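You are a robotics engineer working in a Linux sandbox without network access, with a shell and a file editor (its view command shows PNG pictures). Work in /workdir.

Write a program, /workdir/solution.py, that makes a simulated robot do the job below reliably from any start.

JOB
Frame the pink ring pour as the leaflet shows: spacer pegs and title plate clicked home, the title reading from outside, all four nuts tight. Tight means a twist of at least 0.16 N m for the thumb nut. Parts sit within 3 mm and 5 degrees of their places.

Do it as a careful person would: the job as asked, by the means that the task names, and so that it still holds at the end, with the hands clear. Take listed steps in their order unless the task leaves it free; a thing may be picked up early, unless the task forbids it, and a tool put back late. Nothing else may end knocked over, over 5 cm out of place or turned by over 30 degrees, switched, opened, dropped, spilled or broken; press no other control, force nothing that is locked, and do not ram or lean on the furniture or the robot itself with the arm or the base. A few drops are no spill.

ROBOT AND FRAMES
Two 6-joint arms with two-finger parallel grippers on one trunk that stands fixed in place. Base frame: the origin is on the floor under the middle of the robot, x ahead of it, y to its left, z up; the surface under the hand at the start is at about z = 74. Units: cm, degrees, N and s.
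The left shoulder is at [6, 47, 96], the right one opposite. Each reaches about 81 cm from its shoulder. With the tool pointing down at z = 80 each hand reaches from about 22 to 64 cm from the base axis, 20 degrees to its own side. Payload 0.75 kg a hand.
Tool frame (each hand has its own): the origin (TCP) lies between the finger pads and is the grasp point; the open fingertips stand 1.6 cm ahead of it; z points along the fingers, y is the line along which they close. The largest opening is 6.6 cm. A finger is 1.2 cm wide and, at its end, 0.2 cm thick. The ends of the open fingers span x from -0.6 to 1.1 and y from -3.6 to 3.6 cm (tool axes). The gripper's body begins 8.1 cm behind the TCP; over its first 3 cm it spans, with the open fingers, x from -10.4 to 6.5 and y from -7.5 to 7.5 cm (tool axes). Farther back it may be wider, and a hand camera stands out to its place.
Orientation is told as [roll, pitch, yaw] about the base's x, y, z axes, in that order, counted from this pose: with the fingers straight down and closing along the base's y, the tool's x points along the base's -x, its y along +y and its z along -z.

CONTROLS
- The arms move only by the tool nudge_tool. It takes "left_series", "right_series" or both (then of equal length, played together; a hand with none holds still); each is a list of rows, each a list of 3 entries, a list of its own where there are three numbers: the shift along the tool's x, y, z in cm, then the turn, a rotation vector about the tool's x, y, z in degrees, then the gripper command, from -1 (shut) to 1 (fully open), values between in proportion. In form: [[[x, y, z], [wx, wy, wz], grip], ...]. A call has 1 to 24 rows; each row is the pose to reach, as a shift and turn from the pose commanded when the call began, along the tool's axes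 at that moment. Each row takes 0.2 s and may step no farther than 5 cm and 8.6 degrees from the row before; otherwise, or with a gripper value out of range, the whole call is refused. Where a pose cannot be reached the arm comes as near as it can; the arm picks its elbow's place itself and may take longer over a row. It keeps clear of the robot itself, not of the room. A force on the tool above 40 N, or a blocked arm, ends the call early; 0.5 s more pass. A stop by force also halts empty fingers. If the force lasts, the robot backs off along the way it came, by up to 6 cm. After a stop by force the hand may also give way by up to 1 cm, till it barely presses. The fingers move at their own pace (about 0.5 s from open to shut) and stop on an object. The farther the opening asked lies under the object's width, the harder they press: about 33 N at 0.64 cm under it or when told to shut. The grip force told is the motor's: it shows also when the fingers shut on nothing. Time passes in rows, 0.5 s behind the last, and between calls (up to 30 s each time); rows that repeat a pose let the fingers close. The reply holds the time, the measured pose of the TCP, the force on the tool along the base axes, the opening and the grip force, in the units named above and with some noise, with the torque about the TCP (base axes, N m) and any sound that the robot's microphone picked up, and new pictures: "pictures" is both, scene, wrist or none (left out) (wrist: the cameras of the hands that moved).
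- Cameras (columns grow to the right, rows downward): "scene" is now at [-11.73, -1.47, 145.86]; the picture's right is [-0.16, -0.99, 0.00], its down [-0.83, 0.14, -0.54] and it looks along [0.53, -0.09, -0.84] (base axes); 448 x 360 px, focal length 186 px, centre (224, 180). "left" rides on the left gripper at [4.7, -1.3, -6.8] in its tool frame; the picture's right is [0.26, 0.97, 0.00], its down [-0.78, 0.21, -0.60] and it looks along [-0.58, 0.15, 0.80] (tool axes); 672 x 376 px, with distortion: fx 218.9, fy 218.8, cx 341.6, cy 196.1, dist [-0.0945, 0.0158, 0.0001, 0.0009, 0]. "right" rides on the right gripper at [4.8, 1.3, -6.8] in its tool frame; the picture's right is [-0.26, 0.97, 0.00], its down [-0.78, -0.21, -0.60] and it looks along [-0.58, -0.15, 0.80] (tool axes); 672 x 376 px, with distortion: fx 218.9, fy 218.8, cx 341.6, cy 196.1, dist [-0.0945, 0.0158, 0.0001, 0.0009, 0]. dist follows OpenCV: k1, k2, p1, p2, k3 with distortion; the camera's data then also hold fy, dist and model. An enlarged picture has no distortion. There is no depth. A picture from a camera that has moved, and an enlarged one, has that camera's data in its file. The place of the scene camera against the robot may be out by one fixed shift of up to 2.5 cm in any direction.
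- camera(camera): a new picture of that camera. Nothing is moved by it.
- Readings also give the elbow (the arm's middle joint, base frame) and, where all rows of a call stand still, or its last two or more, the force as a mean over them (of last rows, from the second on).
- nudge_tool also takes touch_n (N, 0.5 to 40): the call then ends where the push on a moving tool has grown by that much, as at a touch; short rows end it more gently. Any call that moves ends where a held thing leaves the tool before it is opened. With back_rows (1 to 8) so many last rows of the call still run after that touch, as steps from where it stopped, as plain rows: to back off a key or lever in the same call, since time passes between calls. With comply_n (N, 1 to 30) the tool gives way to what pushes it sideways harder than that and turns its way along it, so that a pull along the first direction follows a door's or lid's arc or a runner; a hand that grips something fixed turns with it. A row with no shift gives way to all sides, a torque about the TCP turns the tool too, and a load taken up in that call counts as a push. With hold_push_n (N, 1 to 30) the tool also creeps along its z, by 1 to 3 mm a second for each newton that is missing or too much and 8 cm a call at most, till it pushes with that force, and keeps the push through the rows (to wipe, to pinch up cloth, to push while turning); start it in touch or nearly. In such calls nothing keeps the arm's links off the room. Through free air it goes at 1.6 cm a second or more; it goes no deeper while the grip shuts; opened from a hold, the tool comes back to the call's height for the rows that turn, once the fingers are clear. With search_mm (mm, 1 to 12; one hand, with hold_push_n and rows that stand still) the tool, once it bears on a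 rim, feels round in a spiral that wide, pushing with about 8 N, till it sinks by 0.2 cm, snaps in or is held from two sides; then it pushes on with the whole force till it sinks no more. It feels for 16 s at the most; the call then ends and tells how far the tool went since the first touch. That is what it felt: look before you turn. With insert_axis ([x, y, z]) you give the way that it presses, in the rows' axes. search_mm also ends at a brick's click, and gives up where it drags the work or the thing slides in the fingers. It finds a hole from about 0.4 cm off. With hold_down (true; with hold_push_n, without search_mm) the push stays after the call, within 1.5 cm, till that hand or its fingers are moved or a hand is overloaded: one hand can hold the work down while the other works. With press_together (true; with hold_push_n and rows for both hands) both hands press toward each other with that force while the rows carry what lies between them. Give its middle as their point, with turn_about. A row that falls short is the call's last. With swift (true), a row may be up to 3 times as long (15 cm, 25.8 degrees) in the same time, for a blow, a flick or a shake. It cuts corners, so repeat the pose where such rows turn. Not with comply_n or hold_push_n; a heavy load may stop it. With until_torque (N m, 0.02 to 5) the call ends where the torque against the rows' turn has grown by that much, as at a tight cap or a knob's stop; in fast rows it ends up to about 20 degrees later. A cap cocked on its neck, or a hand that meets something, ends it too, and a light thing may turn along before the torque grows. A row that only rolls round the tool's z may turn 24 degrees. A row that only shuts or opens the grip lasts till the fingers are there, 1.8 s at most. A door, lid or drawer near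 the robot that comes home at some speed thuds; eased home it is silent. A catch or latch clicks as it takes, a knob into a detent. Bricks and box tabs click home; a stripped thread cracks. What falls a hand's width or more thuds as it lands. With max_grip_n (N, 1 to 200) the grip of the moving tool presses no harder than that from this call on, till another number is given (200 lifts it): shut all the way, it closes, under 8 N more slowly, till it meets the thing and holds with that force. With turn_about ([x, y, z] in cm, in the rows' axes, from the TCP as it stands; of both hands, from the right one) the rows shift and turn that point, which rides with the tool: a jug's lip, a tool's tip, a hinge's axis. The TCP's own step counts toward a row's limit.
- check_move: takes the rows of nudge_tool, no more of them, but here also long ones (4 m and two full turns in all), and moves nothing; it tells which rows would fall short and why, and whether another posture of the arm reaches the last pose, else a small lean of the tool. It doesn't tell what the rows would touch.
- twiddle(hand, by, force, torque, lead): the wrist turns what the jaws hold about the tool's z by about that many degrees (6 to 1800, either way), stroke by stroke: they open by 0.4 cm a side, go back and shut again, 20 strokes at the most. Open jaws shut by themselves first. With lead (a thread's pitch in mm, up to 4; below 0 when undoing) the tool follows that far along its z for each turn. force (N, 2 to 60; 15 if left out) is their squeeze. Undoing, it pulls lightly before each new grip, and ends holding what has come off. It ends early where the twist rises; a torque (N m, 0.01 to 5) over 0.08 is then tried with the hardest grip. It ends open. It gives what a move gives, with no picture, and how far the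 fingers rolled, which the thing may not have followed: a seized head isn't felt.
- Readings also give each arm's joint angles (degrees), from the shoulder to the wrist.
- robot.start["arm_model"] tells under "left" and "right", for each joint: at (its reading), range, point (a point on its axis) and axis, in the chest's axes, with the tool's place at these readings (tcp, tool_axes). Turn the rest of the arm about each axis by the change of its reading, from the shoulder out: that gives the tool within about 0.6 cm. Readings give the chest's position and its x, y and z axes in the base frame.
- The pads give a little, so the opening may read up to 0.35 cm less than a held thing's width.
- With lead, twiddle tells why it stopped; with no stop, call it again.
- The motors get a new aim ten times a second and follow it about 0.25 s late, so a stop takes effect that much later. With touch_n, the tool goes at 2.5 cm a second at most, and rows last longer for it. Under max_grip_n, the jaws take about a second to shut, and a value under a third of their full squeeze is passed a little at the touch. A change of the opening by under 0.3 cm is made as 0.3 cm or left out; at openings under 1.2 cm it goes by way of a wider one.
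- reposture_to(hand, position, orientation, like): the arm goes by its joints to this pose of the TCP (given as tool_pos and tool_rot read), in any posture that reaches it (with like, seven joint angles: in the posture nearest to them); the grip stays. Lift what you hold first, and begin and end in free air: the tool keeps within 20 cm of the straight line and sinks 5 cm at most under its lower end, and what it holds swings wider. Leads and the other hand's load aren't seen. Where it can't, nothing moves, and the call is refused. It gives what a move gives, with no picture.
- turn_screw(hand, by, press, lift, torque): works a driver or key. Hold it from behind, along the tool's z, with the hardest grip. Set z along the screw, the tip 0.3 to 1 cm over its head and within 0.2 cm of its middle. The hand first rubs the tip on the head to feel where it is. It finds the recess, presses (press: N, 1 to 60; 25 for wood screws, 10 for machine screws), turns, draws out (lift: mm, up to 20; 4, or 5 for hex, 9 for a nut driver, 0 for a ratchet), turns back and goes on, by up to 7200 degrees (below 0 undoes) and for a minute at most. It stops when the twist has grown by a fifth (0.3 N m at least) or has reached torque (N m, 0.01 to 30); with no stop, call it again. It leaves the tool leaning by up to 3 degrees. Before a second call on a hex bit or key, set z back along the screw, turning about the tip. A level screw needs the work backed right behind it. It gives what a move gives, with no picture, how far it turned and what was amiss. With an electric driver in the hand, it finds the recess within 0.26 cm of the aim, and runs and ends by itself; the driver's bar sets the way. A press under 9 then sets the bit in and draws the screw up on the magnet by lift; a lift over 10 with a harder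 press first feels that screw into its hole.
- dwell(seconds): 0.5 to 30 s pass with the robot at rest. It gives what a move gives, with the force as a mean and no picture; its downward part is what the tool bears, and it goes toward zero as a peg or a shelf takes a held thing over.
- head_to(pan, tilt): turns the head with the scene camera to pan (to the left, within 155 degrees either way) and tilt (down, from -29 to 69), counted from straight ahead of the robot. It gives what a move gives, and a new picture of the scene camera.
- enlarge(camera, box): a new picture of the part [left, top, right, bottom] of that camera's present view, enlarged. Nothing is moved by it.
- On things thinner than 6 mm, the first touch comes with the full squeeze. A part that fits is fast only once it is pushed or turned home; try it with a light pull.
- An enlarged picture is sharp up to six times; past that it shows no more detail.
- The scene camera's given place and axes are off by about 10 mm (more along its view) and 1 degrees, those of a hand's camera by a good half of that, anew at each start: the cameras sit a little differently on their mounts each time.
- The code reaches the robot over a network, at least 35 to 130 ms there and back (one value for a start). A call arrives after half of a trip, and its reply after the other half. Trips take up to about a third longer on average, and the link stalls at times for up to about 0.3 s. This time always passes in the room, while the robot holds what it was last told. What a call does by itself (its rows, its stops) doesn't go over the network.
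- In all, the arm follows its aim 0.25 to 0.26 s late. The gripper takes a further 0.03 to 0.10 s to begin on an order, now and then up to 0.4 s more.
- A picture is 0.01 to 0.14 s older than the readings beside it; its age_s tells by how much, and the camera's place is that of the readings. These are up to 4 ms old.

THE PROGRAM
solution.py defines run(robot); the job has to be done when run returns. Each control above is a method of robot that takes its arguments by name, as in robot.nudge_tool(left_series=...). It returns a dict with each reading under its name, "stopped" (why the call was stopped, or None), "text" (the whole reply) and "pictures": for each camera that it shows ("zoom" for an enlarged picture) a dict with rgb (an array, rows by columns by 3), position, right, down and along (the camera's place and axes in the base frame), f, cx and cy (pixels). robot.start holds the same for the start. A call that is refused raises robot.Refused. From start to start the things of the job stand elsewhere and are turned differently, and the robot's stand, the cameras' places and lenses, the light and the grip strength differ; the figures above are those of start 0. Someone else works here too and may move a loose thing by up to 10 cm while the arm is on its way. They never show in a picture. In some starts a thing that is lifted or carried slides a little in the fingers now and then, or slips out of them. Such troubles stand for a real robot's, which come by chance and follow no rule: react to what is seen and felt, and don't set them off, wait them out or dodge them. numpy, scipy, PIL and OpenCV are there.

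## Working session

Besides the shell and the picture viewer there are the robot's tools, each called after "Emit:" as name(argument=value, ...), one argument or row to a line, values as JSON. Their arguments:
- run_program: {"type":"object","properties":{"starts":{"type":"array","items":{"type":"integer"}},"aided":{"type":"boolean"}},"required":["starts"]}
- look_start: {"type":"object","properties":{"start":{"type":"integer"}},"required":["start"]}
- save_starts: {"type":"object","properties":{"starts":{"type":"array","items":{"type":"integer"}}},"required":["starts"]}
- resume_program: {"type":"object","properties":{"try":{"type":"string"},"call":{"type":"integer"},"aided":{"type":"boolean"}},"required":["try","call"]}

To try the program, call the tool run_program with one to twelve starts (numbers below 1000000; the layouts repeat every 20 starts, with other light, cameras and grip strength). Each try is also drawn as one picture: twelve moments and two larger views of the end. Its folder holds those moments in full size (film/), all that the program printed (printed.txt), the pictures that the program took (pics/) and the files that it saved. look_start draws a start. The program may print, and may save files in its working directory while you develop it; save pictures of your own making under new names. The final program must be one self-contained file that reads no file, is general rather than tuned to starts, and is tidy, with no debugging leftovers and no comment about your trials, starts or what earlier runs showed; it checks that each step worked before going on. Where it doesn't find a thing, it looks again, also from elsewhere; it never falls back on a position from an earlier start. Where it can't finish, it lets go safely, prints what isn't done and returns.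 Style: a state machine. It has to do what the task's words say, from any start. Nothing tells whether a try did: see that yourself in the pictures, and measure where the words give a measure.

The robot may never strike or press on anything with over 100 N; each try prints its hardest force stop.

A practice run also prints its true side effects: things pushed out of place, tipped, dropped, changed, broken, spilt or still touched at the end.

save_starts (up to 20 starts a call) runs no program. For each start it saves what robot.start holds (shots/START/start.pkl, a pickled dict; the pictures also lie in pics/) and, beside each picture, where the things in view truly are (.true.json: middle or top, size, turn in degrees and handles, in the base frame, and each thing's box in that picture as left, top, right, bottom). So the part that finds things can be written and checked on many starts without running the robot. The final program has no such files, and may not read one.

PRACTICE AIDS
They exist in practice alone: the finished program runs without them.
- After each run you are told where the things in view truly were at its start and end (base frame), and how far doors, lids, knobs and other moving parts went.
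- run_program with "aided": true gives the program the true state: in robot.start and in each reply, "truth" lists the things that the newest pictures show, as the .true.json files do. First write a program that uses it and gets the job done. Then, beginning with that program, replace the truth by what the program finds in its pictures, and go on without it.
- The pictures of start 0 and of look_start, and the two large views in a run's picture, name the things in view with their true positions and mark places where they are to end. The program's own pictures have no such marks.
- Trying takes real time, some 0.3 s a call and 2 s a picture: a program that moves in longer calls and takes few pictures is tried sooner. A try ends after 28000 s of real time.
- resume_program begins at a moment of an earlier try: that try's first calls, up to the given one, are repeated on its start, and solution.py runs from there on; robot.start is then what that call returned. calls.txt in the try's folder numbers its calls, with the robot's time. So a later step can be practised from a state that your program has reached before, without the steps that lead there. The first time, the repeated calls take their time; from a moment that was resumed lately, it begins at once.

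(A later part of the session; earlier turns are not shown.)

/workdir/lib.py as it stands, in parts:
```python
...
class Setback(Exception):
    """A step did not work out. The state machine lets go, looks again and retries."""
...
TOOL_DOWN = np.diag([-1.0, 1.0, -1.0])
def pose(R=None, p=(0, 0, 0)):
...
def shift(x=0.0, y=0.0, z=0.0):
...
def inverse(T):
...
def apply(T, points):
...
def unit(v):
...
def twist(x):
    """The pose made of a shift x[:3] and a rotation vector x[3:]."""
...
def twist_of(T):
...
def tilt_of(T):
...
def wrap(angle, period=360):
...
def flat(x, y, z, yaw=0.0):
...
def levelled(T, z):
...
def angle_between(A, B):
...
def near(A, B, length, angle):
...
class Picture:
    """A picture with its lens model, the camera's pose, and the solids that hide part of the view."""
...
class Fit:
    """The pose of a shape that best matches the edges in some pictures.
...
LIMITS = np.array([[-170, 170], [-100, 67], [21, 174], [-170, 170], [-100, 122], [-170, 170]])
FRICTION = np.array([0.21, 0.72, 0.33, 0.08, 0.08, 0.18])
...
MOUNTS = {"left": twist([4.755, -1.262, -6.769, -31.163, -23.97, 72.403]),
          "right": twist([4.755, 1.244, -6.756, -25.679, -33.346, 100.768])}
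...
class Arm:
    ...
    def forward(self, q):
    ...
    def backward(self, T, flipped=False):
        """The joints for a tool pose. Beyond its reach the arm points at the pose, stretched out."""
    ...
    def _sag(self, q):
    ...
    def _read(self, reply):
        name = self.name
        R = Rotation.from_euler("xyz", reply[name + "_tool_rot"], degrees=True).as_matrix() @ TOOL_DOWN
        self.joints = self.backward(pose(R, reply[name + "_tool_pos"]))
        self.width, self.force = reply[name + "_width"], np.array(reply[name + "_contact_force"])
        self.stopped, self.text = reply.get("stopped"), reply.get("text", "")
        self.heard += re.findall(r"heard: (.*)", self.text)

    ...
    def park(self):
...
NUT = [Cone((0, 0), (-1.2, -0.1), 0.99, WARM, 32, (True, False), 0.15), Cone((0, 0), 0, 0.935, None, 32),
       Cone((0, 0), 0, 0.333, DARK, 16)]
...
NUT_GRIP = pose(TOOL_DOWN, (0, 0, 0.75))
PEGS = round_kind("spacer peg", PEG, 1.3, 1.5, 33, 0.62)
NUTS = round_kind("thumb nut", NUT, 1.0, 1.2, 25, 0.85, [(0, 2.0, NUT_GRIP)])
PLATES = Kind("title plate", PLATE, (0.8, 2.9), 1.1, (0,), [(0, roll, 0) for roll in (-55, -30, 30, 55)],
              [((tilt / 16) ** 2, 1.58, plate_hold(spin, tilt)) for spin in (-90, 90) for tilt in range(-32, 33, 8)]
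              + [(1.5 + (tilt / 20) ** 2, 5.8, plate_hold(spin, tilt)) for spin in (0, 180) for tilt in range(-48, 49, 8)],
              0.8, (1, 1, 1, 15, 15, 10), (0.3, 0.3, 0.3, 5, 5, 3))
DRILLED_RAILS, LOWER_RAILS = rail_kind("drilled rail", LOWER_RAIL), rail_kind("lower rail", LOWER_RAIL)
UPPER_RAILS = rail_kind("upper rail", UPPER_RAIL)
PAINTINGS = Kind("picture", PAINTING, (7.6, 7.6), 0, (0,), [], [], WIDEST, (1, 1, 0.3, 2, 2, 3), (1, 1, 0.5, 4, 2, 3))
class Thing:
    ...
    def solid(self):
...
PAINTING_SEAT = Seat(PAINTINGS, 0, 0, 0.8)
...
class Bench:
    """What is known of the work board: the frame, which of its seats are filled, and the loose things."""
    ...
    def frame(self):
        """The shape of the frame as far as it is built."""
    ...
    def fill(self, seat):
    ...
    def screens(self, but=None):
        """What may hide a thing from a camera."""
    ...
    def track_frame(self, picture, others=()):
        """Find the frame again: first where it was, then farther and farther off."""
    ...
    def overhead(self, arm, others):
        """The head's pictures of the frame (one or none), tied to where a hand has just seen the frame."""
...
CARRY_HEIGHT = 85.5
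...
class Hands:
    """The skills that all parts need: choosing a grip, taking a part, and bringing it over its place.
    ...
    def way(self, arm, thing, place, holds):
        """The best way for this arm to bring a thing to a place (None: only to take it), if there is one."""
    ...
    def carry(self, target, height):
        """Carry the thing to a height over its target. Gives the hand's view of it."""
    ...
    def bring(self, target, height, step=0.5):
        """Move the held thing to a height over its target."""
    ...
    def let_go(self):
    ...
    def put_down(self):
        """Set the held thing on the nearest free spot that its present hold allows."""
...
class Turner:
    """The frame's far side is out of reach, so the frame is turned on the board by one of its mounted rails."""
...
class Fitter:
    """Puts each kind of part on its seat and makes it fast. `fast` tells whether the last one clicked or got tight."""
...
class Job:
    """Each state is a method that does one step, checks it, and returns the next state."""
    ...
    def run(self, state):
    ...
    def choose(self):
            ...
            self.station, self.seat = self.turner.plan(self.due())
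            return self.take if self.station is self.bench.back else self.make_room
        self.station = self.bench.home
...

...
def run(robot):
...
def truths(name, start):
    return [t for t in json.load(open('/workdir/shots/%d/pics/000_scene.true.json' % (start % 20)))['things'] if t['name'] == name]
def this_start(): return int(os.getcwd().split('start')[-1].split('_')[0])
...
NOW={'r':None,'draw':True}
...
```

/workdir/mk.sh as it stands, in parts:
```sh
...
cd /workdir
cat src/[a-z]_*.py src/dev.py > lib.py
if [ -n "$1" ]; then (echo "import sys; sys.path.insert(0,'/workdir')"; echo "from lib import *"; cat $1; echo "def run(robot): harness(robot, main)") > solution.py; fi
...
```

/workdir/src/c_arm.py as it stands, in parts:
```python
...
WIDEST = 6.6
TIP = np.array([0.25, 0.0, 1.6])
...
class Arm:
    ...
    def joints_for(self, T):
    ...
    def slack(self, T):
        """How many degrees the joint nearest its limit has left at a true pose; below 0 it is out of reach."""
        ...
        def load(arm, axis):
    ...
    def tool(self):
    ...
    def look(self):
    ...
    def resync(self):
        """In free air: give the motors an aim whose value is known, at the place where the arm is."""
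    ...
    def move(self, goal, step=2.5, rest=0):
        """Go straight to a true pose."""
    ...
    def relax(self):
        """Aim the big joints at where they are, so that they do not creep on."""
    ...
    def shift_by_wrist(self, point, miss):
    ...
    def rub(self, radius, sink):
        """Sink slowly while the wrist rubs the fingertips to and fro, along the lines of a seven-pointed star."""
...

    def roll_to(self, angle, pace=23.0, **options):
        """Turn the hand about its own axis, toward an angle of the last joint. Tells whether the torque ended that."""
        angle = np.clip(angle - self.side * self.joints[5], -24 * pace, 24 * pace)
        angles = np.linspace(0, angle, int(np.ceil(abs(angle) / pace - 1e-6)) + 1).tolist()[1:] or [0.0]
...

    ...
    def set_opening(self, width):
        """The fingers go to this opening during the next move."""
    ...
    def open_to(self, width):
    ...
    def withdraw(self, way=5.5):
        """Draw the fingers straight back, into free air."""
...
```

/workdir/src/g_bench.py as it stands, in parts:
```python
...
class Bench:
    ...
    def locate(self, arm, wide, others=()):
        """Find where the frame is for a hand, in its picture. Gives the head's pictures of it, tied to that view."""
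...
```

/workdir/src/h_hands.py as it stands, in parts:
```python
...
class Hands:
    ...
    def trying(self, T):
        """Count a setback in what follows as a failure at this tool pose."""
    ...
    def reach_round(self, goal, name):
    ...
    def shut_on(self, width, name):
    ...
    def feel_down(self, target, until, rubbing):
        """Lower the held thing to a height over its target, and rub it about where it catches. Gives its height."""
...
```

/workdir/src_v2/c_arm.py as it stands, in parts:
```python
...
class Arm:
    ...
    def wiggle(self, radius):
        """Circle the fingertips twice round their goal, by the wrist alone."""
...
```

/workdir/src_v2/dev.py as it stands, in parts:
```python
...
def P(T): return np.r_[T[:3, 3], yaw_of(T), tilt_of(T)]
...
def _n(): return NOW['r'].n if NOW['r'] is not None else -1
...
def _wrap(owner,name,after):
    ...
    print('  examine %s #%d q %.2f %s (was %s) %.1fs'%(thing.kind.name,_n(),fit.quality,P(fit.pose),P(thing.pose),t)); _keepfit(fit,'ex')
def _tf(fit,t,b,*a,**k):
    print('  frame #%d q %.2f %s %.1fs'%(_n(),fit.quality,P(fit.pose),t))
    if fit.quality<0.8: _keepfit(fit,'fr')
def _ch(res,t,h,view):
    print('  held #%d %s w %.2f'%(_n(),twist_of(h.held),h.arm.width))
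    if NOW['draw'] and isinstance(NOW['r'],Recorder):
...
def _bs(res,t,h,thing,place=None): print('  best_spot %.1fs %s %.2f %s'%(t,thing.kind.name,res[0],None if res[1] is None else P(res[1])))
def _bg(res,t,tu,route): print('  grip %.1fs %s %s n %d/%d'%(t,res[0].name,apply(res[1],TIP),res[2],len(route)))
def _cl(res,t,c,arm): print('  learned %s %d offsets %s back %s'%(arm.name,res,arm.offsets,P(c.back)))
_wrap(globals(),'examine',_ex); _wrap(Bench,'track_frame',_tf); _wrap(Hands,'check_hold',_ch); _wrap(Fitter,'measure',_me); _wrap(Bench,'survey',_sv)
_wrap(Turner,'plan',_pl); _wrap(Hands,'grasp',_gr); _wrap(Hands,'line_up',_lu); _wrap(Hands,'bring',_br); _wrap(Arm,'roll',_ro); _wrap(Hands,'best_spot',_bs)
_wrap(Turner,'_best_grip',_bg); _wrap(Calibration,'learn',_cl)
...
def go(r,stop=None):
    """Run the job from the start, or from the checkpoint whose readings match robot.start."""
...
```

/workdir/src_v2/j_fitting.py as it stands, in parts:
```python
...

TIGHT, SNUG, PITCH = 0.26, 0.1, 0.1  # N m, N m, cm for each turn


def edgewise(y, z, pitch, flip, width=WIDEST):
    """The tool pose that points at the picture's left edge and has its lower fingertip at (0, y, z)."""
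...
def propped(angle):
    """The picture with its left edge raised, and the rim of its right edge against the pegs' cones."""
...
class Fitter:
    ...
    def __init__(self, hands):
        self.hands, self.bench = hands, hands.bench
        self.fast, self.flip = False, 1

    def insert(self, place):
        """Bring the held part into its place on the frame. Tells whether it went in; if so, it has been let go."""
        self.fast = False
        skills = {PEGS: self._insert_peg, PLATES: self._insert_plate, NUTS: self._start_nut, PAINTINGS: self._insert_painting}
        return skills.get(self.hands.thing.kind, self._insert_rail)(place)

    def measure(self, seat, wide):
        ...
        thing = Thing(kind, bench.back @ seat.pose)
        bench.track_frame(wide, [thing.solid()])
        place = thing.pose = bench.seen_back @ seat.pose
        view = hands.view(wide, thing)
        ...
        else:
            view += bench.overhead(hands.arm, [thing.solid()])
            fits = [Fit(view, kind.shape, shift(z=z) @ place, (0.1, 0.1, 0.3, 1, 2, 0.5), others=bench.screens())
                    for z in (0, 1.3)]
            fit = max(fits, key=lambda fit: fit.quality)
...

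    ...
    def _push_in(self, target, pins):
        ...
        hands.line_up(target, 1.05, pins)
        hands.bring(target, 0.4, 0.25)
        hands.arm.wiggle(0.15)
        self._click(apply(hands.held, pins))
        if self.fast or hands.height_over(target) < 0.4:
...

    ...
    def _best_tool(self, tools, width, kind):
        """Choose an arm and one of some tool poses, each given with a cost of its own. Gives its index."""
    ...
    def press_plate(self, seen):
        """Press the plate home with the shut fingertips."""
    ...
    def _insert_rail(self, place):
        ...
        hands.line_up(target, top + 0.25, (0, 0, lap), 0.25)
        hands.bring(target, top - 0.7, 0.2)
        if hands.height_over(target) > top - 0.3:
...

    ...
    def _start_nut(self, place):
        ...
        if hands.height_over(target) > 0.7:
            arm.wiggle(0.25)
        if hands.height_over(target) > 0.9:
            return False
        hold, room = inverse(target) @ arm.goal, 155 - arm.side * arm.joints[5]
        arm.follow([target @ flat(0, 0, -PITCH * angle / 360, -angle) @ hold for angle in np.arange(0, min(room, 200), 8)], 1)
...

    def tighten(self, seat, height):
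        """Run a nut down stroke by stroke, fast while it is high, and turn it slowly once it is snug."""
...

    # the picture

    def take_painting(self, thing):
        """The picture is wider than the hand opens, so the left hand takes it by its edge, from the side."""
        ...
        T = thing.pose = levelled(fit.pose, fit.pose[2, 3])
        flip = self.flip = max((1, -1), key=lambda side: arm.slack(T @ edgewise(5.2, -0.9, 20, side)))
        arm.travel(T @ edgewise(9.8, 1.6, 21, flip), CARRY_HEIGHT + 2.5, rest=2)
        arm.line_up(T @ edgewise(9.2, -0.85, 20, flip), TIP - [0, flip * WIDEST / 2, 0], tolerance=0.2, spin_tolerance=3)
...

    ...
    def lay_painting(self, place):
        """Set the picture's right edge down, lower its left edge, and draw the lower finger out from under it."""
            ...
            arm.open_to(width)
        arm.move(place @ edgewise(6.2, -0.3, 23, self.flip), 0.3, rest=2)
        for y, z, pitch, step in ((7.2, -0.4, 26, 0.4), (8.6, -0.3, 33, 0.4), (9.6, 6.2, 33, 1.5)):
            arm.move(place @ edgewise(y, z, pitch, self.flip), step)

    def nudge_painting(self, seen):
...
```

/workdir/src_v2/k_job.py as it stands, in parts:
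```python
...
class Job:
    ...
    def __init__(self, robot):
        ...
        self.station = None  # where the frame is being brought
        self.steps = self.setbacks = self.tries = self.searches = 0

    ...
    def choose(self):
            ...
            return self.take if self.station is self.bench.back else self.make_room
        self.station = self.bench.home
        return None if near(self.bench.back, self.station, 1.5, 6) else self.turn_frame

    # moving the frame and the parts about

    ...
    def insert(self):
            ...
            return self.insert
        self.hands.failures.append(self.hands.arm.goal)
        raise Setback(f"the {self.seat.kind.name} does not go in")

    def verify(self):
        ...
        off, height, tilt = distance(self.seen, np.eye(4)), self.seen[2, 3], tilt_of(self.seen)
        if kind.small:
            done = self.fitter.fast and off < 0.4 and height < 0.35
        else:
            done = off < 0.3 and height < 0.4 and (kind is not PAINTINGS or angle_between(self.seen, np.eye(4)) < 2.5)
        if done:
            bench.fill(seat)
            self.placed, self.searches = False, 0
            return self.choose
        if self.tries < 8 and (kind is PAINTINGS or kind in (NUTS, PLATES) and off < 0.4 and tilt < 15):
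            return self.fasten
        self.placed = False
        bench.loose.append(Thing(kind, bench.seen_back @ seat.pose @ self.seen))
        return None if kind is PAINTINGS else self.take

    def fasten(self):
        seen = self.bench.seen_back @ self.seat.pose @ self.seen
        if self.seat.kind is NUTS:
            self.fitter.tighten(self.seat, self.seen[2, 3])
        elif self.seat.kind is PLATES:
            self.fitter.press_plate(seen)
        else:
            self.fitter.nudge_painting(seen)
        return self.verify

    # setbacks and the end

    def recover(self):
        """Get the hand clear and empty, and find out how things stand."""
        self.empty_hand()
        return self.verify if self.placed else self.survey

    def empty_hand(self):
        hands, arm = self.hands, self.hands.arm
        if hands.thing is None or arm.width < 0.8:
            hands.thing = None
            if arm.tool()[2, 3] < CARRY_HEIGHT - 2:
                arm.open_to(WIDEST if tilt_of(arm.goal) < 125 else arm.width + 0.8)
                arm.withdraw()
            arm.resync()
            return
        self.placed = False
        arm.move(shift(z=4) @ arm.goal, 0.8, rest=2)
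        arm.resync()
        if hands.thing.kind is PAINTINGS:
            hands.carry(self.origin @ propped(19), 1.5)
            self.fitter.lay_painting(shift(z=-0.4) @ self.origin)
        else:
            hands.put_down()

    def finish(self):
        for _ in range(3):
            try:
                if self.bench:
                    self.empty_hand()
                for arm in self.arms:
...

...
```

```bash
cd /workdir; python3 - <<'EOF'
import re
def sub(path, old, new, count=1):
    s=open(path).read()
    assert old in s, (path, old[:60])
    open(path,'w').write(s.replace(old,new,count))
J='src/j_fitting.py'
sub(J,'''TIGHT, SNUG, PITCH = 0.26, 0.1, 0.1  # N m, N m, cm for each turn
''','''TIGHT, SNUG = 0.26, 0.1  # N m
PITCH, STROKE, NUT_OPENING = 0.1, 138, 3.6
''')
sub(J,'''        self.fast, self.flip = False, 1
''','''        self.fast, self.torque, self.flip = False, TIGHT, 1
''')
sub(J,'''        self.fast = False
        skills =''','''        self.fast, self.torque = False, TIGHT
        skills =''')
sub(J,'''        bench.track_frame(wide, [thing.solid()])
''','''        overhead = bench.locate(hands.arm, wide, [thing.solid()])
''')
sub(J,'''            view += bench.overhead(hands.arm, [thing.solid()])
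            fits = [Fit(view, kind.shape, shift(z=z) @ place, (0.1, 0.1, 0.3, 1, 2, 0.5), others=bench.screens())
''','''            fits = [Fit(view + overhead, kind.shape, shift(z=z) @ place, (0.1, 0.1, 0.3, 1, 2, 0.5), others=bench.screens())
''')
sub(J,'''        hands.bring(target, 0.4, 0.25)
        hands.arm.wiggle(0.15)
''','''        hands.bring(target, 0.75, 0.25)
        hands.arm.rub(0.22, 0.4)
''')
s=open(J).read()
a=s.index("        hands.bring(target, top - 0.7, 0.2)"); b=s.index("    # nuts")
s=s[:a]+'''        if hands.feel_down(target, top - 0.7, True) > top - 0.5:
            return False
        outward = shift(*self.bench.back[:3, :3] @ unit(place[:3, 3]) * 0.4)
        hands.arm.move(outward @ hands.arm.goal)
        if hands.feel_down(outward @ target, 0.15, False) > 0.45:
            return False
        hands.let_go()
        return True

'''+s[b:]
s=s.replace("            arm.wiggle(0.25)\n","            arm.rub(0.25, 0.1)\n")
a=s.index("    def tighten(self"); b=s.index("    # the picture\n")
s=s[:a]+'''    def tighten(self, nut, height):
        """Run a nut down stroke by stroke, from a height over its seat, and turn it slowly once it is snug."""
        hands, place = self.hands, levelled(nut, nut[2, 3] - height)
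        tools = [(0, place @ flat(0, 0, 0.1, yaw) @ NUT_GRIP) for yaw in range(0, 360, 45)]
        goal, arm = tools[self._best_tool(tools, 2.0, NUTS)][1], hands.arm
        goal = goal @ flat(0, 0, 0, -arm.side * arm.joints_for(goal)[5])
        arm.set_opening(NUT_OPENING)
        hands.go(shift(z=2.2) @ goal)
        with hands.trying(goal):
            hands.reach_round(goal, NUTS.name)
        arm.relax()
        for _ in range(12):
            if height > 0.12:
                arm.roll_to(-STROKE)
            place, centred = self._centre_on_nut(place, height)
            if not centred:
                break
            start = arm.wrist_roll()
            hands.shut_on(2.0, NUTS.name)
            snug = arm.roll_to(STROKE, 23 if height > 0.3 else 11.5, until_torque=SNUG)
            height = max(height - PITCH * (arm.wrist_roll() - start) / 360, 0.13)
            arm.open_to(NUT_OPENING)
            if snug:
                self._last_turn()
                break
        arm.withdraw()

    def _centre_on_nut(self, place, height):
        """Keep the open fingers round the nut, which takes the frame along if it is gripped askew."""
        arm = self.hands.arm
        fit = Fit([arm.look()], NUT, shift(z=height) @ place, (0.3, 0.3, 0.1, 1, 1, 0.1), (6, 4, 3, 2))
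        if fit.quality > 0.6:
            place = flat(*fit.pose[:2, 3], place[2, 3])
        grip = np.array([0, 0, 1.2])
        miss = (place[:3, 3] - apply(arm.tool(), grip)) * [1, 1, 0]
        if 0.1 < np.linalg.norm(miss) < 0.6:
            arm.shift_by_wrist(grip, miss)
        over_rail = apply(arm.tool(), TIP)[2] - place[2, 3] + 1.2
        return place, np.linalg.norm(miss) < 0.6 and 0.1 < over_rail < 0.75

    def _last_turn(self):
        arm = self.hands.arm
        if arm.wrist_roll() > 60:
            arm.roll_to(60)
        self.hands.shut_on(2.0, NUTS.name)
        self.fast = arm.roll_to(arm.wrist_roll() + 70, 3, until_torque=self.torque)
        self.torque = max(self.torque - 0.03, 0.2)
        arm.open_to(NUT_OPENING)

'''+s[b:]
s=s.replace("155 - arm.side * arm.joints[5]","155 - arm.wrist_roll()")
s=s.replace('''        flip = self.flip = max((1, -1), key=lambda side: arm.slack(T @ edgewise(5.2, -0.9, 20, side)))
''','''        flip = self.flip = self._wrist_side(arm, T)
''')
s=s.replace('''    def take_painting(self, thing):''','''    def _wrist_side(self, arm, origin):
        """Which way up the hand can both take the picture and draw out from under it on the frame."""
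        place = self.bench.back @ PAINTING_SEAT.pose
        ways = [(origin, (9.8, 1.6, 21)), (origin, (5.2, -0.9, 20))] + [(place, way[:3]) for way in DRAWING_OUT]
        up, down = (min(arm.slack(T @ edgewise(*way, flip)) for T, way in ways) for flip in (1, -1))
        return 1 if up >= min(down, 6) else -1

    def take_painting(self, thing):''')
s=s.replace('''        arm.move(place @ edgewise(6.2, -0.3, 23, self.flip), 0.3, rest=2)
        for y, z, pitch, step in ((7.2, -0.4, 26, 0.4), (8.6, -0.3, 33, 0.4), (9.6, 6.2, 33, 1.5)):
            arm.move(place @ edgewise(y, z, pitch, self.flip), step)
''','''        for y, z, pitch, step, rest in DRAWING_OUT:
            arm.move(place @ edgewise(y, z, pitch, self.flip), step, rest)
''')
s=s.replace('''PITCH, STROKE, NUT_OPENING = 0.1, 138, 3.6
''','''PITCH, STROKE, NUT_OPENING = 0.1, 138, 3.6
DRAWING_OUT = ((6.2, -0.3, 23, 0.3, 2), (7.2, -0.4, 26, 0.4, 0), (8.6, -0.3, 33, 0.4, 0), (9.6, 6.2, 33, 1.5, 0))
''')
open(J,'w').write(s)
C='src/c_arm.py'
sub(C,'''    def roll_to(self, angle''','''    def wrist_roll(self):
        return self.side * self.joints[5]

    def roll_to(self, angle''')
sub(C,"np.clip(angle - self.side * self.joints[5], -24","np.clip(angle - self.wrist_roll(), -24")

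K='src/k_job.py'
s=open(K).read()
a=s.index("        self.station = self.bench.home"); b=s.index("    # moving the frame and")
s=s[:a]+'''        self.station, self.homeward = self.bench.home, self.homeward + 1
        return None if near(self.bench.back, self.station, 4, 25) or self.homeward > 2 else self.turn_frame

'''+s[b:]
s=s.replace("self.steps = self.setbacks = self.tries = self.searches = 0","self.steps = self.setbacks = self.tries = self.searches = self.homeward = 0")
s=s.replace('''        self.hands.failures.append(self.hands.arm.goal)
        raise Setback(f"the {self.seat.kind.name} does not go in")''','''        self.hands.failures.append(self.hands.arm.goal)
        self.placed = False
        raise Setback(f"the {self.seat.kind.name} does not go in")''')
a=s.index("        if kind.small:\n            done"); b=s.index("    # setbacks and the end")
s=s[:a]+'''        if kind.small:
            engaged = off < (1.1 if kind is NUTS else 0.5) and tilt < 15 and -0.4 < height < 1.2
            done = engaged and self.fitter.fast and height < 0.35
        else:
            engaged = kind is PAINTINGS
            done = off < 0.3 and height < 0.4 and (kind is not PAINTINGS or angle_between(self.seen, np.eye(4)) < 2.5)
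        if done:
            bench.fill(seat)
            self.placed, self.searches = False, 0
            return self.choose
        if engaged and kind is not PEGS and self.tries < 10:
            return self.fasten
        self.placed = False
        if kind is PAINTINGS or kind is NUTS and engaged and height < 0.6:
            return None
        bench.loose.append(Thing(kind, bench.seen_back @ seat.pose @ self.seen))
        return self.take

    def fasten(self):
        seen = self.bench.seen_back @ self.seat.pose @ self.seen
        if self.seat.kind is NUTS:
            self.fitter.tighten(seen, self.seen[2, 3])
        elif self.seat.kind is PLATES:
            self.fitter.press_plate(seen)
        else:
            self.fitter.nudge_painting(seen)
        return self.verify

'''+s[b:]
a=s.index("    def empty_hand(self)"); b=s.index("    def finish(self)")
s=s[:a]+'''    def empty_hand(self):
        """A held part is put back on the board, unless it may be caught on its seat."""
        hands, arm = self.hands, self.hands.arm
        thing, hands.thing = hands.thing, None
        if thing and self.placed:
            to_seat = inverse(self.bench.back @ self.seat.pose) @ arm.tool() @ hands.held
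            thing = thing if np.linalg.norm(to_seat[:3, 3]) > 1.1 else None
        if thing is None or arm.width < 0.8:
            if arm.tool()[2, 3] < CARRY_HEIGHT - 2:
                arm.open_to(WIDEST if tilt_of(arm.goal) < 125 else arm.width + 0.8)
                arm.withdraw()
            arm.resync()
            return
        arm.move(shift(z=4) @ arm.goal, 0.8, rest=2)
        arm.resync()
        hands.thing, self.placed = thing, False
        if thing.kind is PAINTINGS:
            hands.carry(self.origin @ propped(19), 1.5)
            self.fitter.lay_painting(shift(z=-0.4) @ self.origin)
        else:
            hands.put_down()

'''+s[b:]
open(K,'w').write(s)

D='src/dev.py'
s=open(D).read()
a=s.index("def _tf("); b=s.index("def _ch(")
s=s[:a]+'''def _wa(res,t,b,*a,**k): print('  watch #%d %s %s %.1fs'%(_n(),res is not None,P(b.back),t))
def _lo(res,t,b,arm,wide,*a,**k):
    print('  locate #%d %s d %s'%(_n(),P(b.seen_back),twist_of(inverse(b.back)@b.seen_back)))
def _fd(res,t,h,target,until,rubbing): print('    feel_down #%d until %.2f -> %.2f F %s'%(_n(),until,res,h.arm.force))
def _ru(res,t,a,radius,sink): print('    rub #%d r %.2f tip %s F %s'%(_n(),radius,apply(a.tool(),TIP),a.force))
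def _le(res,t,tu,poses): print('    lead #%d %s want %s w %.2f F %s'%(_n(),res,P(poses[-1]),tu.hands.arm.width,tu.hands.arm.force))
def _cn(res,t,f,place,height):
    a=f.hands.arm; print('    centre #%d h %.2f nut %s moved %s miss %s over %.2f %s'%(_n(),height,res[0][:3,3],(res[0]-place)[:2,3],(res[0][:3,3]-apply(a.tool(),(0,0,1.2)))[:2],apply(a.tool(),TIP)[2]-place[2,3]+1.2,res[1]))
'''+s[b:]
s=s.replace("print('  held #%d %s w %.2f'%(_n(),twist_of(h.held),h.arm.width))","print('  held #%d %s %s w %.2f'%(_n(),res,twist_of(h.held),h.arm.width))")
s=s.replace("apply(res[1],TIP),res[2],len(route)","apply(res[2],TIP),res[3],len(route)")
s=s.replace("_wrap(Bench,'track_frame',_tf);","_wrap(Bench,'watch',_wa); _wrap(Bench,'locate',_lo); _wrap(Hands,'feel_down',_fd); _wrap(Arm,'rub',_ru); _wrap(Turner,'_lead',_le); _wrap(Fitter,'_centre_on_nut',_cn);")
s=s.replace("_wrap(Arm,'roll',_ro)","_wrap(Arm,'roll_to',_ro)")
open(D,'w').write(s)
EOF
./mk.sh x1.py; python3 -m pyflakes lib.py 2>/dev/null | head; grep -n "wiggle\|track_frame\|\.roll(\|overhead(" src/*.py; ls an*.py x*.py; cat an12.py
```

```text
an1.py
an10.py
an11.py
an12.py
an13.py
an14.py
an15.py
an16.py
an17.py
an18.py
an19.py
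an2.py
an3.py
an4.py
an5.py
an6.py
an7.py
an8.py
an9.py
x1.py
from lib import *
def at(folder,ck):
    r=Replay('runs/'+folder); n,t,job=pickle.load(open(sorted(glob.glob('runs/%s/ck_%04d_*.pkl'%(folder,ck)))[-1],'rb'))
    attach(job,r); r.seek(n); NOW['r']=r; return r,job
if __name__=='__main__':
  for ck in (334,383,496):
    r,job=at('034_start0',ck); h,b=job.hands,job.bench
    target,view=h.hover(job.place,5.1)
    r.i-=1; r.n-=1; head=b.overhead(h.arm,[h.thing.solid()])[0]
    others=[h.thing.solid()]
    print('rail rel',twist_of(inverse(target)@h.thing.pose))
    for name,pic in (('wrist',view[0]),('head',head)):
        for tag,shape,rest in (('slab+studs',SLAB+STUDS,[(b.frame()[9:],b.back)]),('painting',[s.placed(PAINTING_SEAT.pose) for s in PAINTING],[]),('all',b.frame(),[])):
            f=Fit([pic],shape,b.seen_back,(1,1,.02,.1,.1,2),others=others+rest)
            print(name,tag,'%.2f'%f.quality,f.count,twist_of(inverse(b.seen_back)@f.pose),np.sqrt(np.diag(f.spread)))
        f=Fit([pic],LOWER_RAIL,h.thing.pose,(1,1,.3,1,1,2))
        print(name,'rail','%.2f'%f.quality,f.count,twist_of(inverse(h.thing.pose)@f.pose),np.sqrt(np.diag(f.spread)))
    if ck==334: sheet([drawn(view[0],[(b.frame(),b.seen_back)],2),drawn(head,[(b.frame(),b.seen_back),h.thing.solid()],2)],1)
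```

```bash
cd /workdir; ls -t *.py | head -30; for f in an16.py an17.py an18.py an19.py; do echo "--- $f"; head -30 $f | cut -c1-200; done; python3 - <<'EOF'
import json
for t in json.load(open('/workdir/shots/4/pics/000_scene.true.json'))['things']: print({k:v for k,v in t.items() if k!='box'})
EOF
```

```text
solution.py
lib.py
an19.py
an18.py
an17.py
an16.py
an15.py
an14.py
an13.py
an12.py
an11.py
x1.py
an9.py
an10.py
an5.py
an8.py
an7.py
an6.py
an4.py
an3.py
an2.py
tab2.py
sh.py
t11.py
t10.py
t9.py
t8.py
t7.py
lib0.py
t6.py
--- an16.py
from lib import *
r=Replay('runs/034_start8')
out=[]
for i,(n,name,k,e) in enumerate(r.log):
    if e.get('pictures') and (176<=n<=200 or 783<=n<=812): out.append((n,name,list(e['pictures']),r.num.get(n)))
print(out)
--- an17.py
from an12 import *
import io,contextlib
def ends(folder,ck):
    r,job=at(folder,ck); h,b=job.hands,job.bench
    if h.thing is None or h.thing.kind.small or h.thing.kind is PAINTINGS: return
    lap=h.thing.kind.shape[1].low[2]
    with contextlib.redirect_stdout(io.StringIO()):
        try: target,view=h.hover(job.place,STUD_TOP-lap+1.3)
        except BaseException as e: print('x',e); return
    a=h.arm; out=[]
    nxt=min(int(f.split('ck_')[1][:4]) for f in glob.glob('runs/%s/ck_*'%folder) if int(f.split('ck_')[1][:4])>ck)
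    for n,name,k,e in r.log:
        if r.n<n<=nxt and name=='nudge_tool':
            a._read(e); T=inverse(target)@a.tool()@h.held
            p=apply(T,[(-9.8,0,lap),(9.8,0,lap)]); out.append((n,p,a.force[2]))
    top=STUD_TOP
    k=next((i for i,(n,p,f) in enumerate(out) if p[:,2].mean()<top-0.03 or f>7),len(out)-1)
    print(folder,ck,h.thing.kind.name,a.name,'hold %.1f'%h.held[0,3],'yaw %.0f'%yaw_of(target),'OK' if out[-1][1][:,2].mean()<top-1 else 'MISS')
    for n,p,f in out[max(k-1,0):k+1]: print('      ',n,p[0]-[-9.8,0,0],p[1]-[9.8,0,0],'Fz',f)
for s in (0,2,6,8):
    folder='034_start%d'%s
    for f in sorted(glob.glob('runs/%s/ck_*_insert.pkl'%folder)): ends(folder,int(f.split('ck_')[1][:4]))
--- an18.py
from an12 import *
import io,contextlib
def ends(folder,ck):
    r,job=at(folder,ck); h,b=job.hands,job.bench
    if h.thing is None or h.thing.kind.small or h.thing.kind is PAINTINGS: return
    lap=h.thing.kind.shape[1].low[2]; prior=h.held.copy()
    with contextlib.redirect_stdout(io.StringIO()):
        try: target,view=h.hover(job.place,STUD_TOP-lap+1.3)
        except BaseException as e: print('x',e); return
        r.i-=1; r.n-=1; head=b.overhead(h.arm,[h.thing.solid()])
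    if not head: return
    head=head[0]; a=h.arm; out=[]
    nxt=min(int(f.split('ck_')[1][:4]) for f in glob.glob('runs/%s/ck_*'%folder) if int(f.split('ck_')[1][:4])>ck)
    for n,name,k,e in r.log:
        if r.n<n<=nxt and name=='nudge_tool':
            a._read(e); T=inverse(target)@a.tool()@h.held
            p=apply(T,[(-9.8,0,lap),(9.8,0,lap)]); out.append((n,p,a.force[2]))
    low=min(p[:,2].mean() for n,p,f in out)
    others=[h.thing.solid()]; fr=(1,1,.005,.01,.01,2)
    def rel(T): 
        D=T@inverse(b.seen_back); return np.r_[(apply(D,target[:3,3])-target[:3,3])[:2],yaw_of(D)]
    st=Fit([head],STUDS,b.seen_back,fr,(4,3,2,2),others+[(b.frame()[9:],b.back)])
    sl=Fit([head],SLAB,b.seen_back,fr,(4,3,2,2),others+[(b.frame()[1:],b.back)])
    ra=Fit([head],h.thing.kind.shape,h.thing.pose,fr,(4,3,2,2))
    print(folder[4:],ck,h.thing.kind.name[:5],'yaw %4.0f'%yaw_of(target),'low %5.2f'%low,'studs',rel(st.pose),'%.2f'%st.quality,'slab',rel(sl.pose),'rail',np.r_[(ra.pose-h.thing.pose)[:2,3],wrap(yaw_o
for s in (0,2,6,8):
    folder='034_start%d'%s
    for f in sorted(glob.glob('runs/%s/ck_*_insert.pkl'%folder)): ends(folder,int(f.split('ck_')[1][:4]))
--- an19.py
from an12 import *
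r,job=at('034_start0',53); a=job.arms[0]; a.offsets[:]=0
for s in (4,6,0,18):
    fb=truths('frame back',s)[0]; p=truths('pink ring pour',s)[0]
    back=flat(*fb['centre'][:2],75.7,fb['yaw']+90); place=back@PAINTING_SEAT.pose
    T=flat(*p['centre'][:2],77.0,wrap(p['yaw']+90,90))
    for flip in (-1,):
        held=inverse(edgewise(4.85,0.9,0,flip,0))
        path=[T@edgewise(9.8,1.6,21,flip),T@edgewise(5.2,-.9,20,flip),shift(z=4.4)@place@propped(19)@inverse(held),place@propped(19)@inverse(held)]+[place@edgewise(y,z,pi,flip) for y,z,pi in ((6.2,-.3
        for x in path: print(s,a.backward(x))
for s in (0,2,6,8):
    r,job=at('034_start%d'%s,[int(f.split('ck_')[1][:4]) for f in sorted(glob.glob('runs/034_start%d/ck_*survey*'%s))][0]); print([a.offsets for a in job.arms])
{'name': 'frame back', 'centre': [51.1, -10.6, 77.0], 'size': [22.0, 22.0, 4.9], 'yaw': -90.0, 'tilt': 0, 'foot_top_z': [74.6, 79.5]}
{'name': 'pink ring pour', 'centre': [53.9, 12.9, 77.9], 'size': [15.2, 15.2, 1.8], 'yaw': -90.0, 'tilt': 0, 'foot_top_z': [77.0, 78.8]}
{'name': 'drilled rail', 'centre': [53.3, -37.8, 76.0], 'size': [22.0, 2.4, 2.8], 'yaw': -180.0, 'tilt': 0, 'foot_top_z': [74.6, 77.4]}
{'name': 'plain rail', 'centre': [53.2, -26.6, 76.0], 'size': [22.0, 2.4, 2.8], 'yaw': -180.0, 'tilt': 0, 'foot_top_z': [74.6, 77.4]}
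{'name': 'plain rail', 'centre': [53.2, -32.2, 76.0], 'size': [22.0, 2.4, 2.8], 'yaw': -180.0, 'tilt': 180, 'foot_top_z': [74.6, 77.4]}
{'name': 'plain rail', 'centre': [53.3, -43.4, 76.0], 'size': [22.0, 2.4, 2.8], 'yaw': -180.0, 'tilt': 180, 'foot_top_z': [74.6, 77.4]}
{'name': 'spacer peg', 'centre': [50.6, 25.4, 75.9], 'size': [2.6, 2.6, 2.6], 'yaw': -123.0, 'tilt': 0, 'foot_top_z': [74.6, 77.2]}
{'name': 'spacer peg', 'centre': [42.0, 24.7, 75.9], 'size': [2.6, 2.6, 2.6], 'yaw': -61.0, 'tilt': 0, 'foot_top_z': [74.6, 77.2]}
{'name': 'spacer peg', 'centre': [36.5, 9.0, 75.9], 'size': [2.6, 2.6, 2.6], 'yaw': -152.0, 'tilt': 0, 'foot_top_z': [74.6, 77.2]}
{'name': 'spacer peg', 'centre': [35.5, 3.9, 75.9], 'size': [2.6, 2.6, 2.6], 'yaw': 158.0, 'tilt': 0, 'foot_top_z': [74.6, 77.2]}
{'name': 'thumb nut', 'centre': [34.0, -42.5, 75.2], 'size': [2.0, 2.0, 1.2], 'yaw': 43.0, 'tilt': 0, 'foot_top_z': [74.6, 75.8]}
{'name': 'thumb nut', 'centre': [35.7, -22.5, 75.2], 'size': [2.0, 2.0, 1.2], 'yaw': -53.0, 'tilt': 0, 'foot_top_z': [74.6, 75.8]}
{'name': 'thumb nut', 'centre': [51.3, -47.8, 75.2], 'size': [2.0, 2.0, 1.2], 'yaw': 89.0, 'tilt': 0, 'foot_top_z': [74.6, 75.8]}
{'name': 'thumb nut', 'centre': [46.0, -50.3, 74.6], 'size': [2.0, 2.0, 1.2], 'yaw': 79.0, 'tilt': 0, 'foot_top_z': [74.0, 75.2]}
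{'name': 'title plate', 'centre': [35.1, -8.4, 75.7], 'size': [5.8, 1.6, 1.1], 'yaw': -31.0, 'tilt': 0, 'foot_top_z': [75.2, 76.3]}
{'name': 'framing work board', 'centre': [49.3, -10.6, 75.5], 'size': [76.0, 33.5, 3.0], 'yaw': -90.0, 'tilt': 0, 'foot_top_z': [74.0, 77.0]}
```

```bash
cd /workdir; cat > twin.py <<'EOF'
"""Kinematic stand-in for the robot, with perfect vision: checks the logic only."""
import lib, sys, io, contextlib, pickle, collections
from lib import *
NOW['draw']=False
class Twin:
    class Refused(Exception): pass
    def __init__(s,start):
        s.start=pickle.load(open('shots/%d/start.pkl'%start,'rb')); s.n=0; s.t=0; s.job=None
        s.T={a:pose(Rotation.from_euler('xyz',s.start[a+'_tool_rot'],degrees=True).as_matrix()@TOOL_DOWN,s.start[a+'_tool_pos']) for a in('left','right')}
        s.w={'left':6.6,'right':6.6}; s.pics=s.start['pictures']; s.worst=99; s.turned=0
    def reply(s,**k):
        s.n+=1; r={'text':'heard: snap','stopped':None}
        for a in s.job.arms:
            q=a.backward(s.T[a.name]); T=a.forward(q+a._sag(q)-FRICTION*a.play-a.brace)
            r[a.name+'_tool_pos']=T[:3,3]; r[a.name+'_tool_rot']=Rotation.from_matrix(T[:3,:3]@TOOL_DOWN).as_euler('xyz',degrees=True)
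            r[a.name+'_width']=s.w[a.name]; r[a.name+'_contact_force']=[0,0,0]
        r.update(k); return r
    def nudge_tool(s,until_torque=None,**k):
        (key,rows),=k.items(); a=key[:-7]; assert 1<=len(rows)<=24
        last=np.eye(4); arm=s.job.arms[a=='right']; stopped=None
        for i,(p,w,g) in enumerate(rows):
            D=twist(np.r_[p,w]); d=twist_of(inverse(last)@D); last=D
            assert np.linalg.norm(d[:3])<=5 and (np.linalg.norm(d[3:])<=8.6 or np.linalg.norm(d[:5])<1e-6 and abs(d[5])<=24),d
            q=arm.backward(s.T[a]@D); m=min((q-LIMITS[:,0]).min(),(LIMITS[:,1]-q).min())
            if m<s.worst: s.worst=m; s.where=(s.job.state_name,a,q.round())
            if until_torque:
                s.turned+=d[5]
                if s.turned>2000+20*(until_torque>0.15): stopped='torque'; s.turned*=until_torque<0.15; break
        s.T[a]=s.T[a]@D; s.t+=0.2*(i+1)+0.65
        if stopped: q=arm.backward(s.T[a]); s.T[a]=arm.forward(q)
        s.w[a]=max((g+1)*3.3,1.75 if s.job.state_name=='take_painting' or s.job.hands.thing else 0)
        return s.reply(stopped=stopped)
    def reposture_to(s,hand,position,orientation,like):
        s.T[hand]=pose(Rotation.from_euler('xyz',orientation,degrees=True).as_matrix()@TOOL_DOWN,position); s.t+=1.2; return s.reply()
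    def camera(s,camera):
        p=dict(s.pics[camera]); r=s.reply(); s.t+=.2
        if camera!='scene':
            C=pose(Rotation.from_euler('xyz',r[camera+'_tool_rot'],degrees=True).as_matrix()@TOOL_DOWN,r[camera+'_tool_pos'])@MOUNTS[camera]
            p.update(position=C[:3,3],right=C[:3,0],down=C[:3,1],along=C[:3,2])
        return dict(r,pictures={camera:p,'zoom':p})
    def enlarge(s,camera,box): return s.camera(camera)
class FakeFit:
    def __init__(s,pictures,shape,guess,*a,**k): s.pose,s.quality,s.count,s.outlines=guess,0.9,500,[]
lib.Fit=FakeFit; lib.slide_to_edges=lambda p,s,g,*a,**k:g; lib.examine=lambda t,*a,**k:FakeFit(0,0,t.pose); lib.checkpoint=lambda job,tag:print('==',job.robot.n,'%.0f'%job.robot.t,tag)
Hands.shut_on=lambda h,w,n:(h.arm.open_to(0),h.arm.robot.w.__setitem__(h.arm.name,w))
Bench.survey=lambda b:None; Bench._find_board=lambda b:None
_measure=Fitter.measure
def measure(f,seat,wide):
    T=_measure(f,seat,wide); return shift(z=0.55*(seat.kind is NUTS and not f.fast))@T
Fitter.measure=measure
def build(start):
    r=Twin(start); job=r.job=Job(r); job.state_name='x'
    ts=json.load(open('shots/%d/pics/000_scene.true.json'%start))['things']; by=lambda n:[t for t in ts if t['name']==n]
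    fb=by('frame back')[0]; back=flat(*fb['centre'][:2],75.7,wrap(fb['yaw']+90,90)); job.overview.wide=Picture(r.start['pictures']['scene'])
    b=job.bench=Bench(job.overview,back,back); wb=by('framing work board')[0]; b.board=flat(*wb['centre'][:2],74.6,wrap(wb['yaw']+90,90))@shift(1.75)
    for t in ts:
        x,y,_=t['centre']; lo,hi=t['foot_top_z']; n=t['name']
        if n=='spacer peg': b.loose.append(Thing(PEGS,flat(x,y,hi-1.1)))
        if n=='thumb nut': b.loose.append(Thing(NUTS,flat(x,y,hi)))
        if n=='title plate': b.loose.append(Thing(PLATES,flat(x,y,lo+1.1,t['yaw']+90)))
        if n=='pink ring pour': b.loose.append(Thing(PAINTINGS,flat(x,y,lo,wrap(t['yaw']+90,90))))
        if 'rail' in n: b.loose.append(Thing(DRILLED_RAILS if 'dri' in n else UPPER_RAILS if t['tilt']>90 else LOWER_RAILS,flat(x,y,lo,t['yaw'])))
    job.hands=Hands(job.arms,b); job.turner,job.fitter=Turner(job.hands),Fitter(job.hands)
    for a in job.arms: a.resync(); a.park()
    return r,job
if __name__=='__main__':
    for start in map(int,sys.argv[1:]):
        r,job=build(start); t=time.process_time(); NOW['stop']=lambda j,n:j.setbacks>5 or j.steps>200
        with open('v/twin%d.txt'%start,'w') as f, contextlib.redirect_stdout(f):
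            try: job.run(job.choose)
            except Stop: pass
        L=open('v/twin%d.txt'%start).read().split('\n'); c=collections.Counter(l.split()[3] for l in L if l.startswith('=='))
        print(start,'filled',len(job.bench.filled),'setb',job.setbacks,'t %.0f calls %d cpu %.0f'%(r.t,r.n,time.process_time()-t),'flip',job.fitter.flip,'worst %.1f'%r.worst,r.where,{k:c[k] for k in('relay','turn_frame','make_room','take','fasten')},[l for l in L if l and not l.startswith((' ','=='))][:4],flush=True)
EOF
python3 twin.py 0
```

```text
0 filled 14 setb 0 t 1225 calls 800 cpu 19 flip -1 worst 6.4 ('insert', 'left', array([ 39.,  61.,  67.,  99.,  48., -35.])) {'relay': 2, 'turn_frame': 5, 'make_room': 4, 'take': 15, 'fasten': 4} ['The picture is framed.']
```

```bash
cd /workdir; (python3 twin.py 1 2 3 4 5 6 7 8 9 10 > v/tw1.txt 2>&1 &) ; python3 twin.py 11 12 13 14 15 16 17 18 19 > v/tw2.txt 2>&1; sleep 25; cat v/tw1.txt v/tw2.txt | cut -c1-420
```

```text
1 filled 14 setb 0 t 1233 calls 802 cpu 17 flip 1 worst -8.7 ('make_room', 'right', array([ 59.,  58.,  12.,   6.,  97., -29.])) {'relay': 0, 'turn_frame': 5, 'make_room': 4, 'take': 13, 'fasten': 4} ['The picture is framed.']
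2 filled 14 setb 0 t 1226 calls 798 cpu 17 flip 1 worst 2.2 ('turn_frame', 'right', array([60., 53., 23., -8., 94., 43.])) {'relay': 1, 'turn_frame': 6, 'make_room': 3, 'take': 14, 'fasten': 4} ['The picture is framed.']
3 filled 14 setb 0 t 1207 calls 783 cpu 16 flip 1 worst -8.7 ('take', 'left', array([ 53.,  58.,  12.,   1., 100.,  -7.])) {'relay': 0, 'turn_frame': 6, 'make_room': 3, 'take': 13, 'fasten': 4} ['The picture is framed.']
4 filled 14 setb 0 t 1302 calls 864 cpu 21 flip -1 worst -0.1 ('insert', 'left', array([ 36.,  67.,  52.,  90.,  50., -25.])) {'relay': 2, 'turn_frame': 7, 'make_room': 5, 'take': 15, 'fasten': 4} ['The picture is framed.']
5 filled 14 setb 0 t 1257 calls 824 cpu 18 flip 1 worst -8.7 ('make_room', 'right', array([ 54.,  58.,  12.,   0., 108., -36.])) {'relay': 0, 'turn_frame': 7, 'make_room': 4, 'take': 13, 'fasten': 4} ['The picture is framed.']
6 filled 14 setb 0 t 1299 calls 857 cpu 20 flip -1 worst 2.7 ('insert', 'left', array([ 33.,  64.,  59.,  92.,  52., -29.])) {'relay': 2, 'turn_frame': 7, 'make_room': 4, 'take': 15, 'fasten': 4} ['The picture is framed.']
7 filled 14 setb 0 t 1249 calls 815 cpu 19 flip 1 worst 1.6 ('take', 'left', array([ 51.,  53.,  23.,  -0., 103.,  51.])) {'relay': 1, 'turn_frame': 6, 'make_room': 4, 'take': 14, 'fasten': 4} ['The picture is framed.']
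8 filled 14 setb 0 t 1270 calls 841 cpu 20 flip 1 worst -8.7 ('make_room', 'right', array([ 58.,  58.,  12.,  -0., 108., -32.])) {'relay': 0, 'turn_frame': 7, 'make_room': 4, 'take': 13, 'fasten': 4} ['The picture is framed.']
9 filled 14 setb 0 t 1327 calls 867 cpu 24 flip 1 worst -8.7 ('take', 'right', array([  38.,   58.,   12.,   -0.,  109., -157.])) {'relay': 0, 'turn_frame': 7, 'make_room': 6, 'take': 13, 'fasten': 4} ['The picture is framed.']
10 filled 14 setb 0 t 1178 calls 778 cpu 19 flip -1 worst 6.4 ('insert', 'left', array([ 39.,  61.,  67.,  99.,  48., -35.])) {'relay': 1, 'turn_frame': 5, 'make_room': 4, 'take': 14, 'fasten': 4} ['The picture is framed.']
11 filled 14 setb 0 t 1286 calls 858 cpu 18 flip 1 worst -8.7 ('make_room', 'right', array([ 58.,  58.,  12.,  -0., 108., -32.])) {'relay': 0, 'turn_frame': 7, 'make_room': 4, 'take': 13, 'fasten': 4} ['The picture is framed.']
12 filled 14 setb 0 t 1204 calls 790 cpu 17 flip 1 worst -5.7 ('take', 'left', array([  43.,   56.,   15.,   -0.,  107., -153.])) {'relay': 0, 'turn_frame': 5, 'make_room': 3, 'take': 13, 'fasten': 4} ['The picture is framed.']
13 filled 14 setb 0 t 1192 calls 780 cpu 17 flip -1 worst 5.6 ('take', 'right', array([ 71.,  61.,  48., -10.,  38.,  17.])) {'relay': 1, 'turn_frame': 5, 'make_room': 4, 'take': 14, 'fasten': 4} ['The picture is framed.']
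14 filled 14 setb 0 t 1322 calls 878 cpu 25 flip 1 worst -8.7 ('make_room', 'right', array([ 58.,  58.,  12.,   0., 108., -32.])) {'relay': 0, 'turn_frame': 7, 'make_room': 5, 'take': 13, 'fasten': 4} ['The picture is framed.']
15 filled 11 setb 0 t 1037 calls 666 cpu 28 flip 1 worst -8.7 ('make_room', 'right', array([ 54.,  58.,  12.,   0., 108., -36.])) {'relay': 0, 'turn_frame': 5, 'make_room': 4, 'take': 10, 'fasten': 2} ['Not done: thumb nut, thumb nut, title plate.']
16 filled 14 setb 0 t 1252 calls 819 cpu 19 flip 1 worst 2.2 ('turn_frame', 'right', array([60., 53., 23., -8., 94., 43.])) {'relay': 1, 'turn_frame': 6, 'make_room': 4, 'take': 14, 'fasten': 4} ['The picture is framed.']
17 filled 12 setb 0 t 1163 calls 735 cpu 32 flip 1 worst -8.7 ('take', 'left', array([ 53.,  58.,  12.,   1., 100.,  -7.])) {'relay': 1, 'turn_frame': 4, 'make_room': 4, 'take': 12, 'fasten': 3} ['Not done: thumb nut, title plate.']
18 filled 14 setb 0 t 1332 calls 874 cpu 23 flip 1 worst -8.7 ('make_room', 'right', array([ 53.,  58.,  12.,   7.,  98., -35.])) {'relay': 0, 'turn_frame': 7, 'make_room': 5, 'take': 13, 'fasten': 4} ['The picture is framed.']
19 filled 14 setb 0 t 1290 calls 857 cpu 20 flip 1 worst -8.7 ('make_room', 'right', array([ 58.,  58.,  12.,   0., 108., -32.])) {'relay': 0, 'turn_frame': 7, 'make_room': 4, 'take': 13, 'fasten': 4} ['The picture is framed.']
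```

```bash
cd /workdir; grep -h "out of reach\|fell short\|short" runs/034*/out.txt | cut -c1-250 | head; tail -12 v/twin15.txt | cut -c1-200; tail -12 v/twin17.txt | cut -c1-200; python3 - <<'EOF'
import pickle
s=pickle.load(open('/workdir/shots/0/start.pkl','rb'))
print([ (j['range']) for j in s['arm_model']['right']['joints']] if 'joints' in s['arm_model']['right'] else s['arm_model']['right'])
EOF
```

```text
    #262 406s nudge_tool: left hand out of reach, approached as far as the arm can: row 1 (row 1: joint 6 at its end (1 is at the shoulder); short by 1.0 cm and 0.0 degrees)
verify: the left arm was stopped: out of reach
    #264 408s nudge_tool: left hand out of reach, approached as far as the arm can: row 2 (row 2: joint 6 at its end (1 is at the shoulder); short by 2.8 cm and 1.0 degrees)
verify: the left arm was stopped: out of reach
    #266 410s nudge_tool: left hand out of reach, approached as far as the arm can: row 2 (row 2: joint 6 at its end (1 is at the shoulder); short by 2.7 cm and 1.0 degrees)
verify: the left arm was stopped: out of reach
    #268 412s nudge_tool: left hand out of reach, approached as far as the arm can: row 2 (row 2: joint 6 at its end (1 is at the shoulder); short by 2.6 cm and 1.0 degrees)
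verify: the left arm was stopped: out of reach
    #371 599s nudge_tool: left hand out of reach, approached as far as the arm can: row 3 (row 3: joint 2 at its end (1 is at the shoulder); short by 0.4 cm and 1.0 degrees)
turn_frame: the left arm was stopped: out of reach
  measured #600 thumb nut [ 0.  0.  0. -0.  0.] fast True
== 600 912 choose
== 600 912 search
== 616 943 choose
== 616 943 search
== 632 973 choose
== 632 973 search
== 648 1003 choose
== 648 1003 search
== 664 1033 choose
== 664 1033 search
Not done: thumb nut, thumb nut, title plate.
  measured #669 thumb nut [ 0.  0.  0. -0.  0.] fast True
== 669 1041 choose
== 669 1041 search
== 685 1072 choose
== 685 1072 search
== 701 1101 choose
== 701 1101 search
== 717 1131 choose
== 717 1131 search
== 733 1160 choose
== 733 1160 search
Not done: thumb nut, title plate.
{'at': [26.16, 6.62, 0.0, 91.36, 0.08, 83.27, 25.9], 'range': [[-175.0, 175.0], [-104.0, 70.0], [0.0, 0.0], [2.0, 178.0], [-175.0, 175.0], [-105.0, 126.0], [-175.0, 175.0]], 'point': [[6.0, -47.0, -4.8], [6.0, -47.0, 0.0], [6.0, -47.0, 0.0], [14.42, -42.87, 29.11], [32.19, -34.14, 26.34], [41.08, -29.77, 24.95], [40.87, -29.86, 14.48]], 'axis': [[0.0, 0.0, 1.0], [-0.4408, 0.8976, 0.0], [0.0, 0.0, 0.0], [-0.4408, 0.8976, 0.0], [0.8889, 0.4366, -0.1388], [-0.4407, 0.8977, 0.0013], [-0.0201, -0.0084, -0.9998]], 'slides': [False, False, False, False, False, False, False], 'tcp': [40.69, -29.94, 4.98], 'tool_axes': [[-0.9998, -0.0034, 0.0194], [-0.0036, 1.0, -0.0084], [-0.0193, -0.0084, -0.9998]]}
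```

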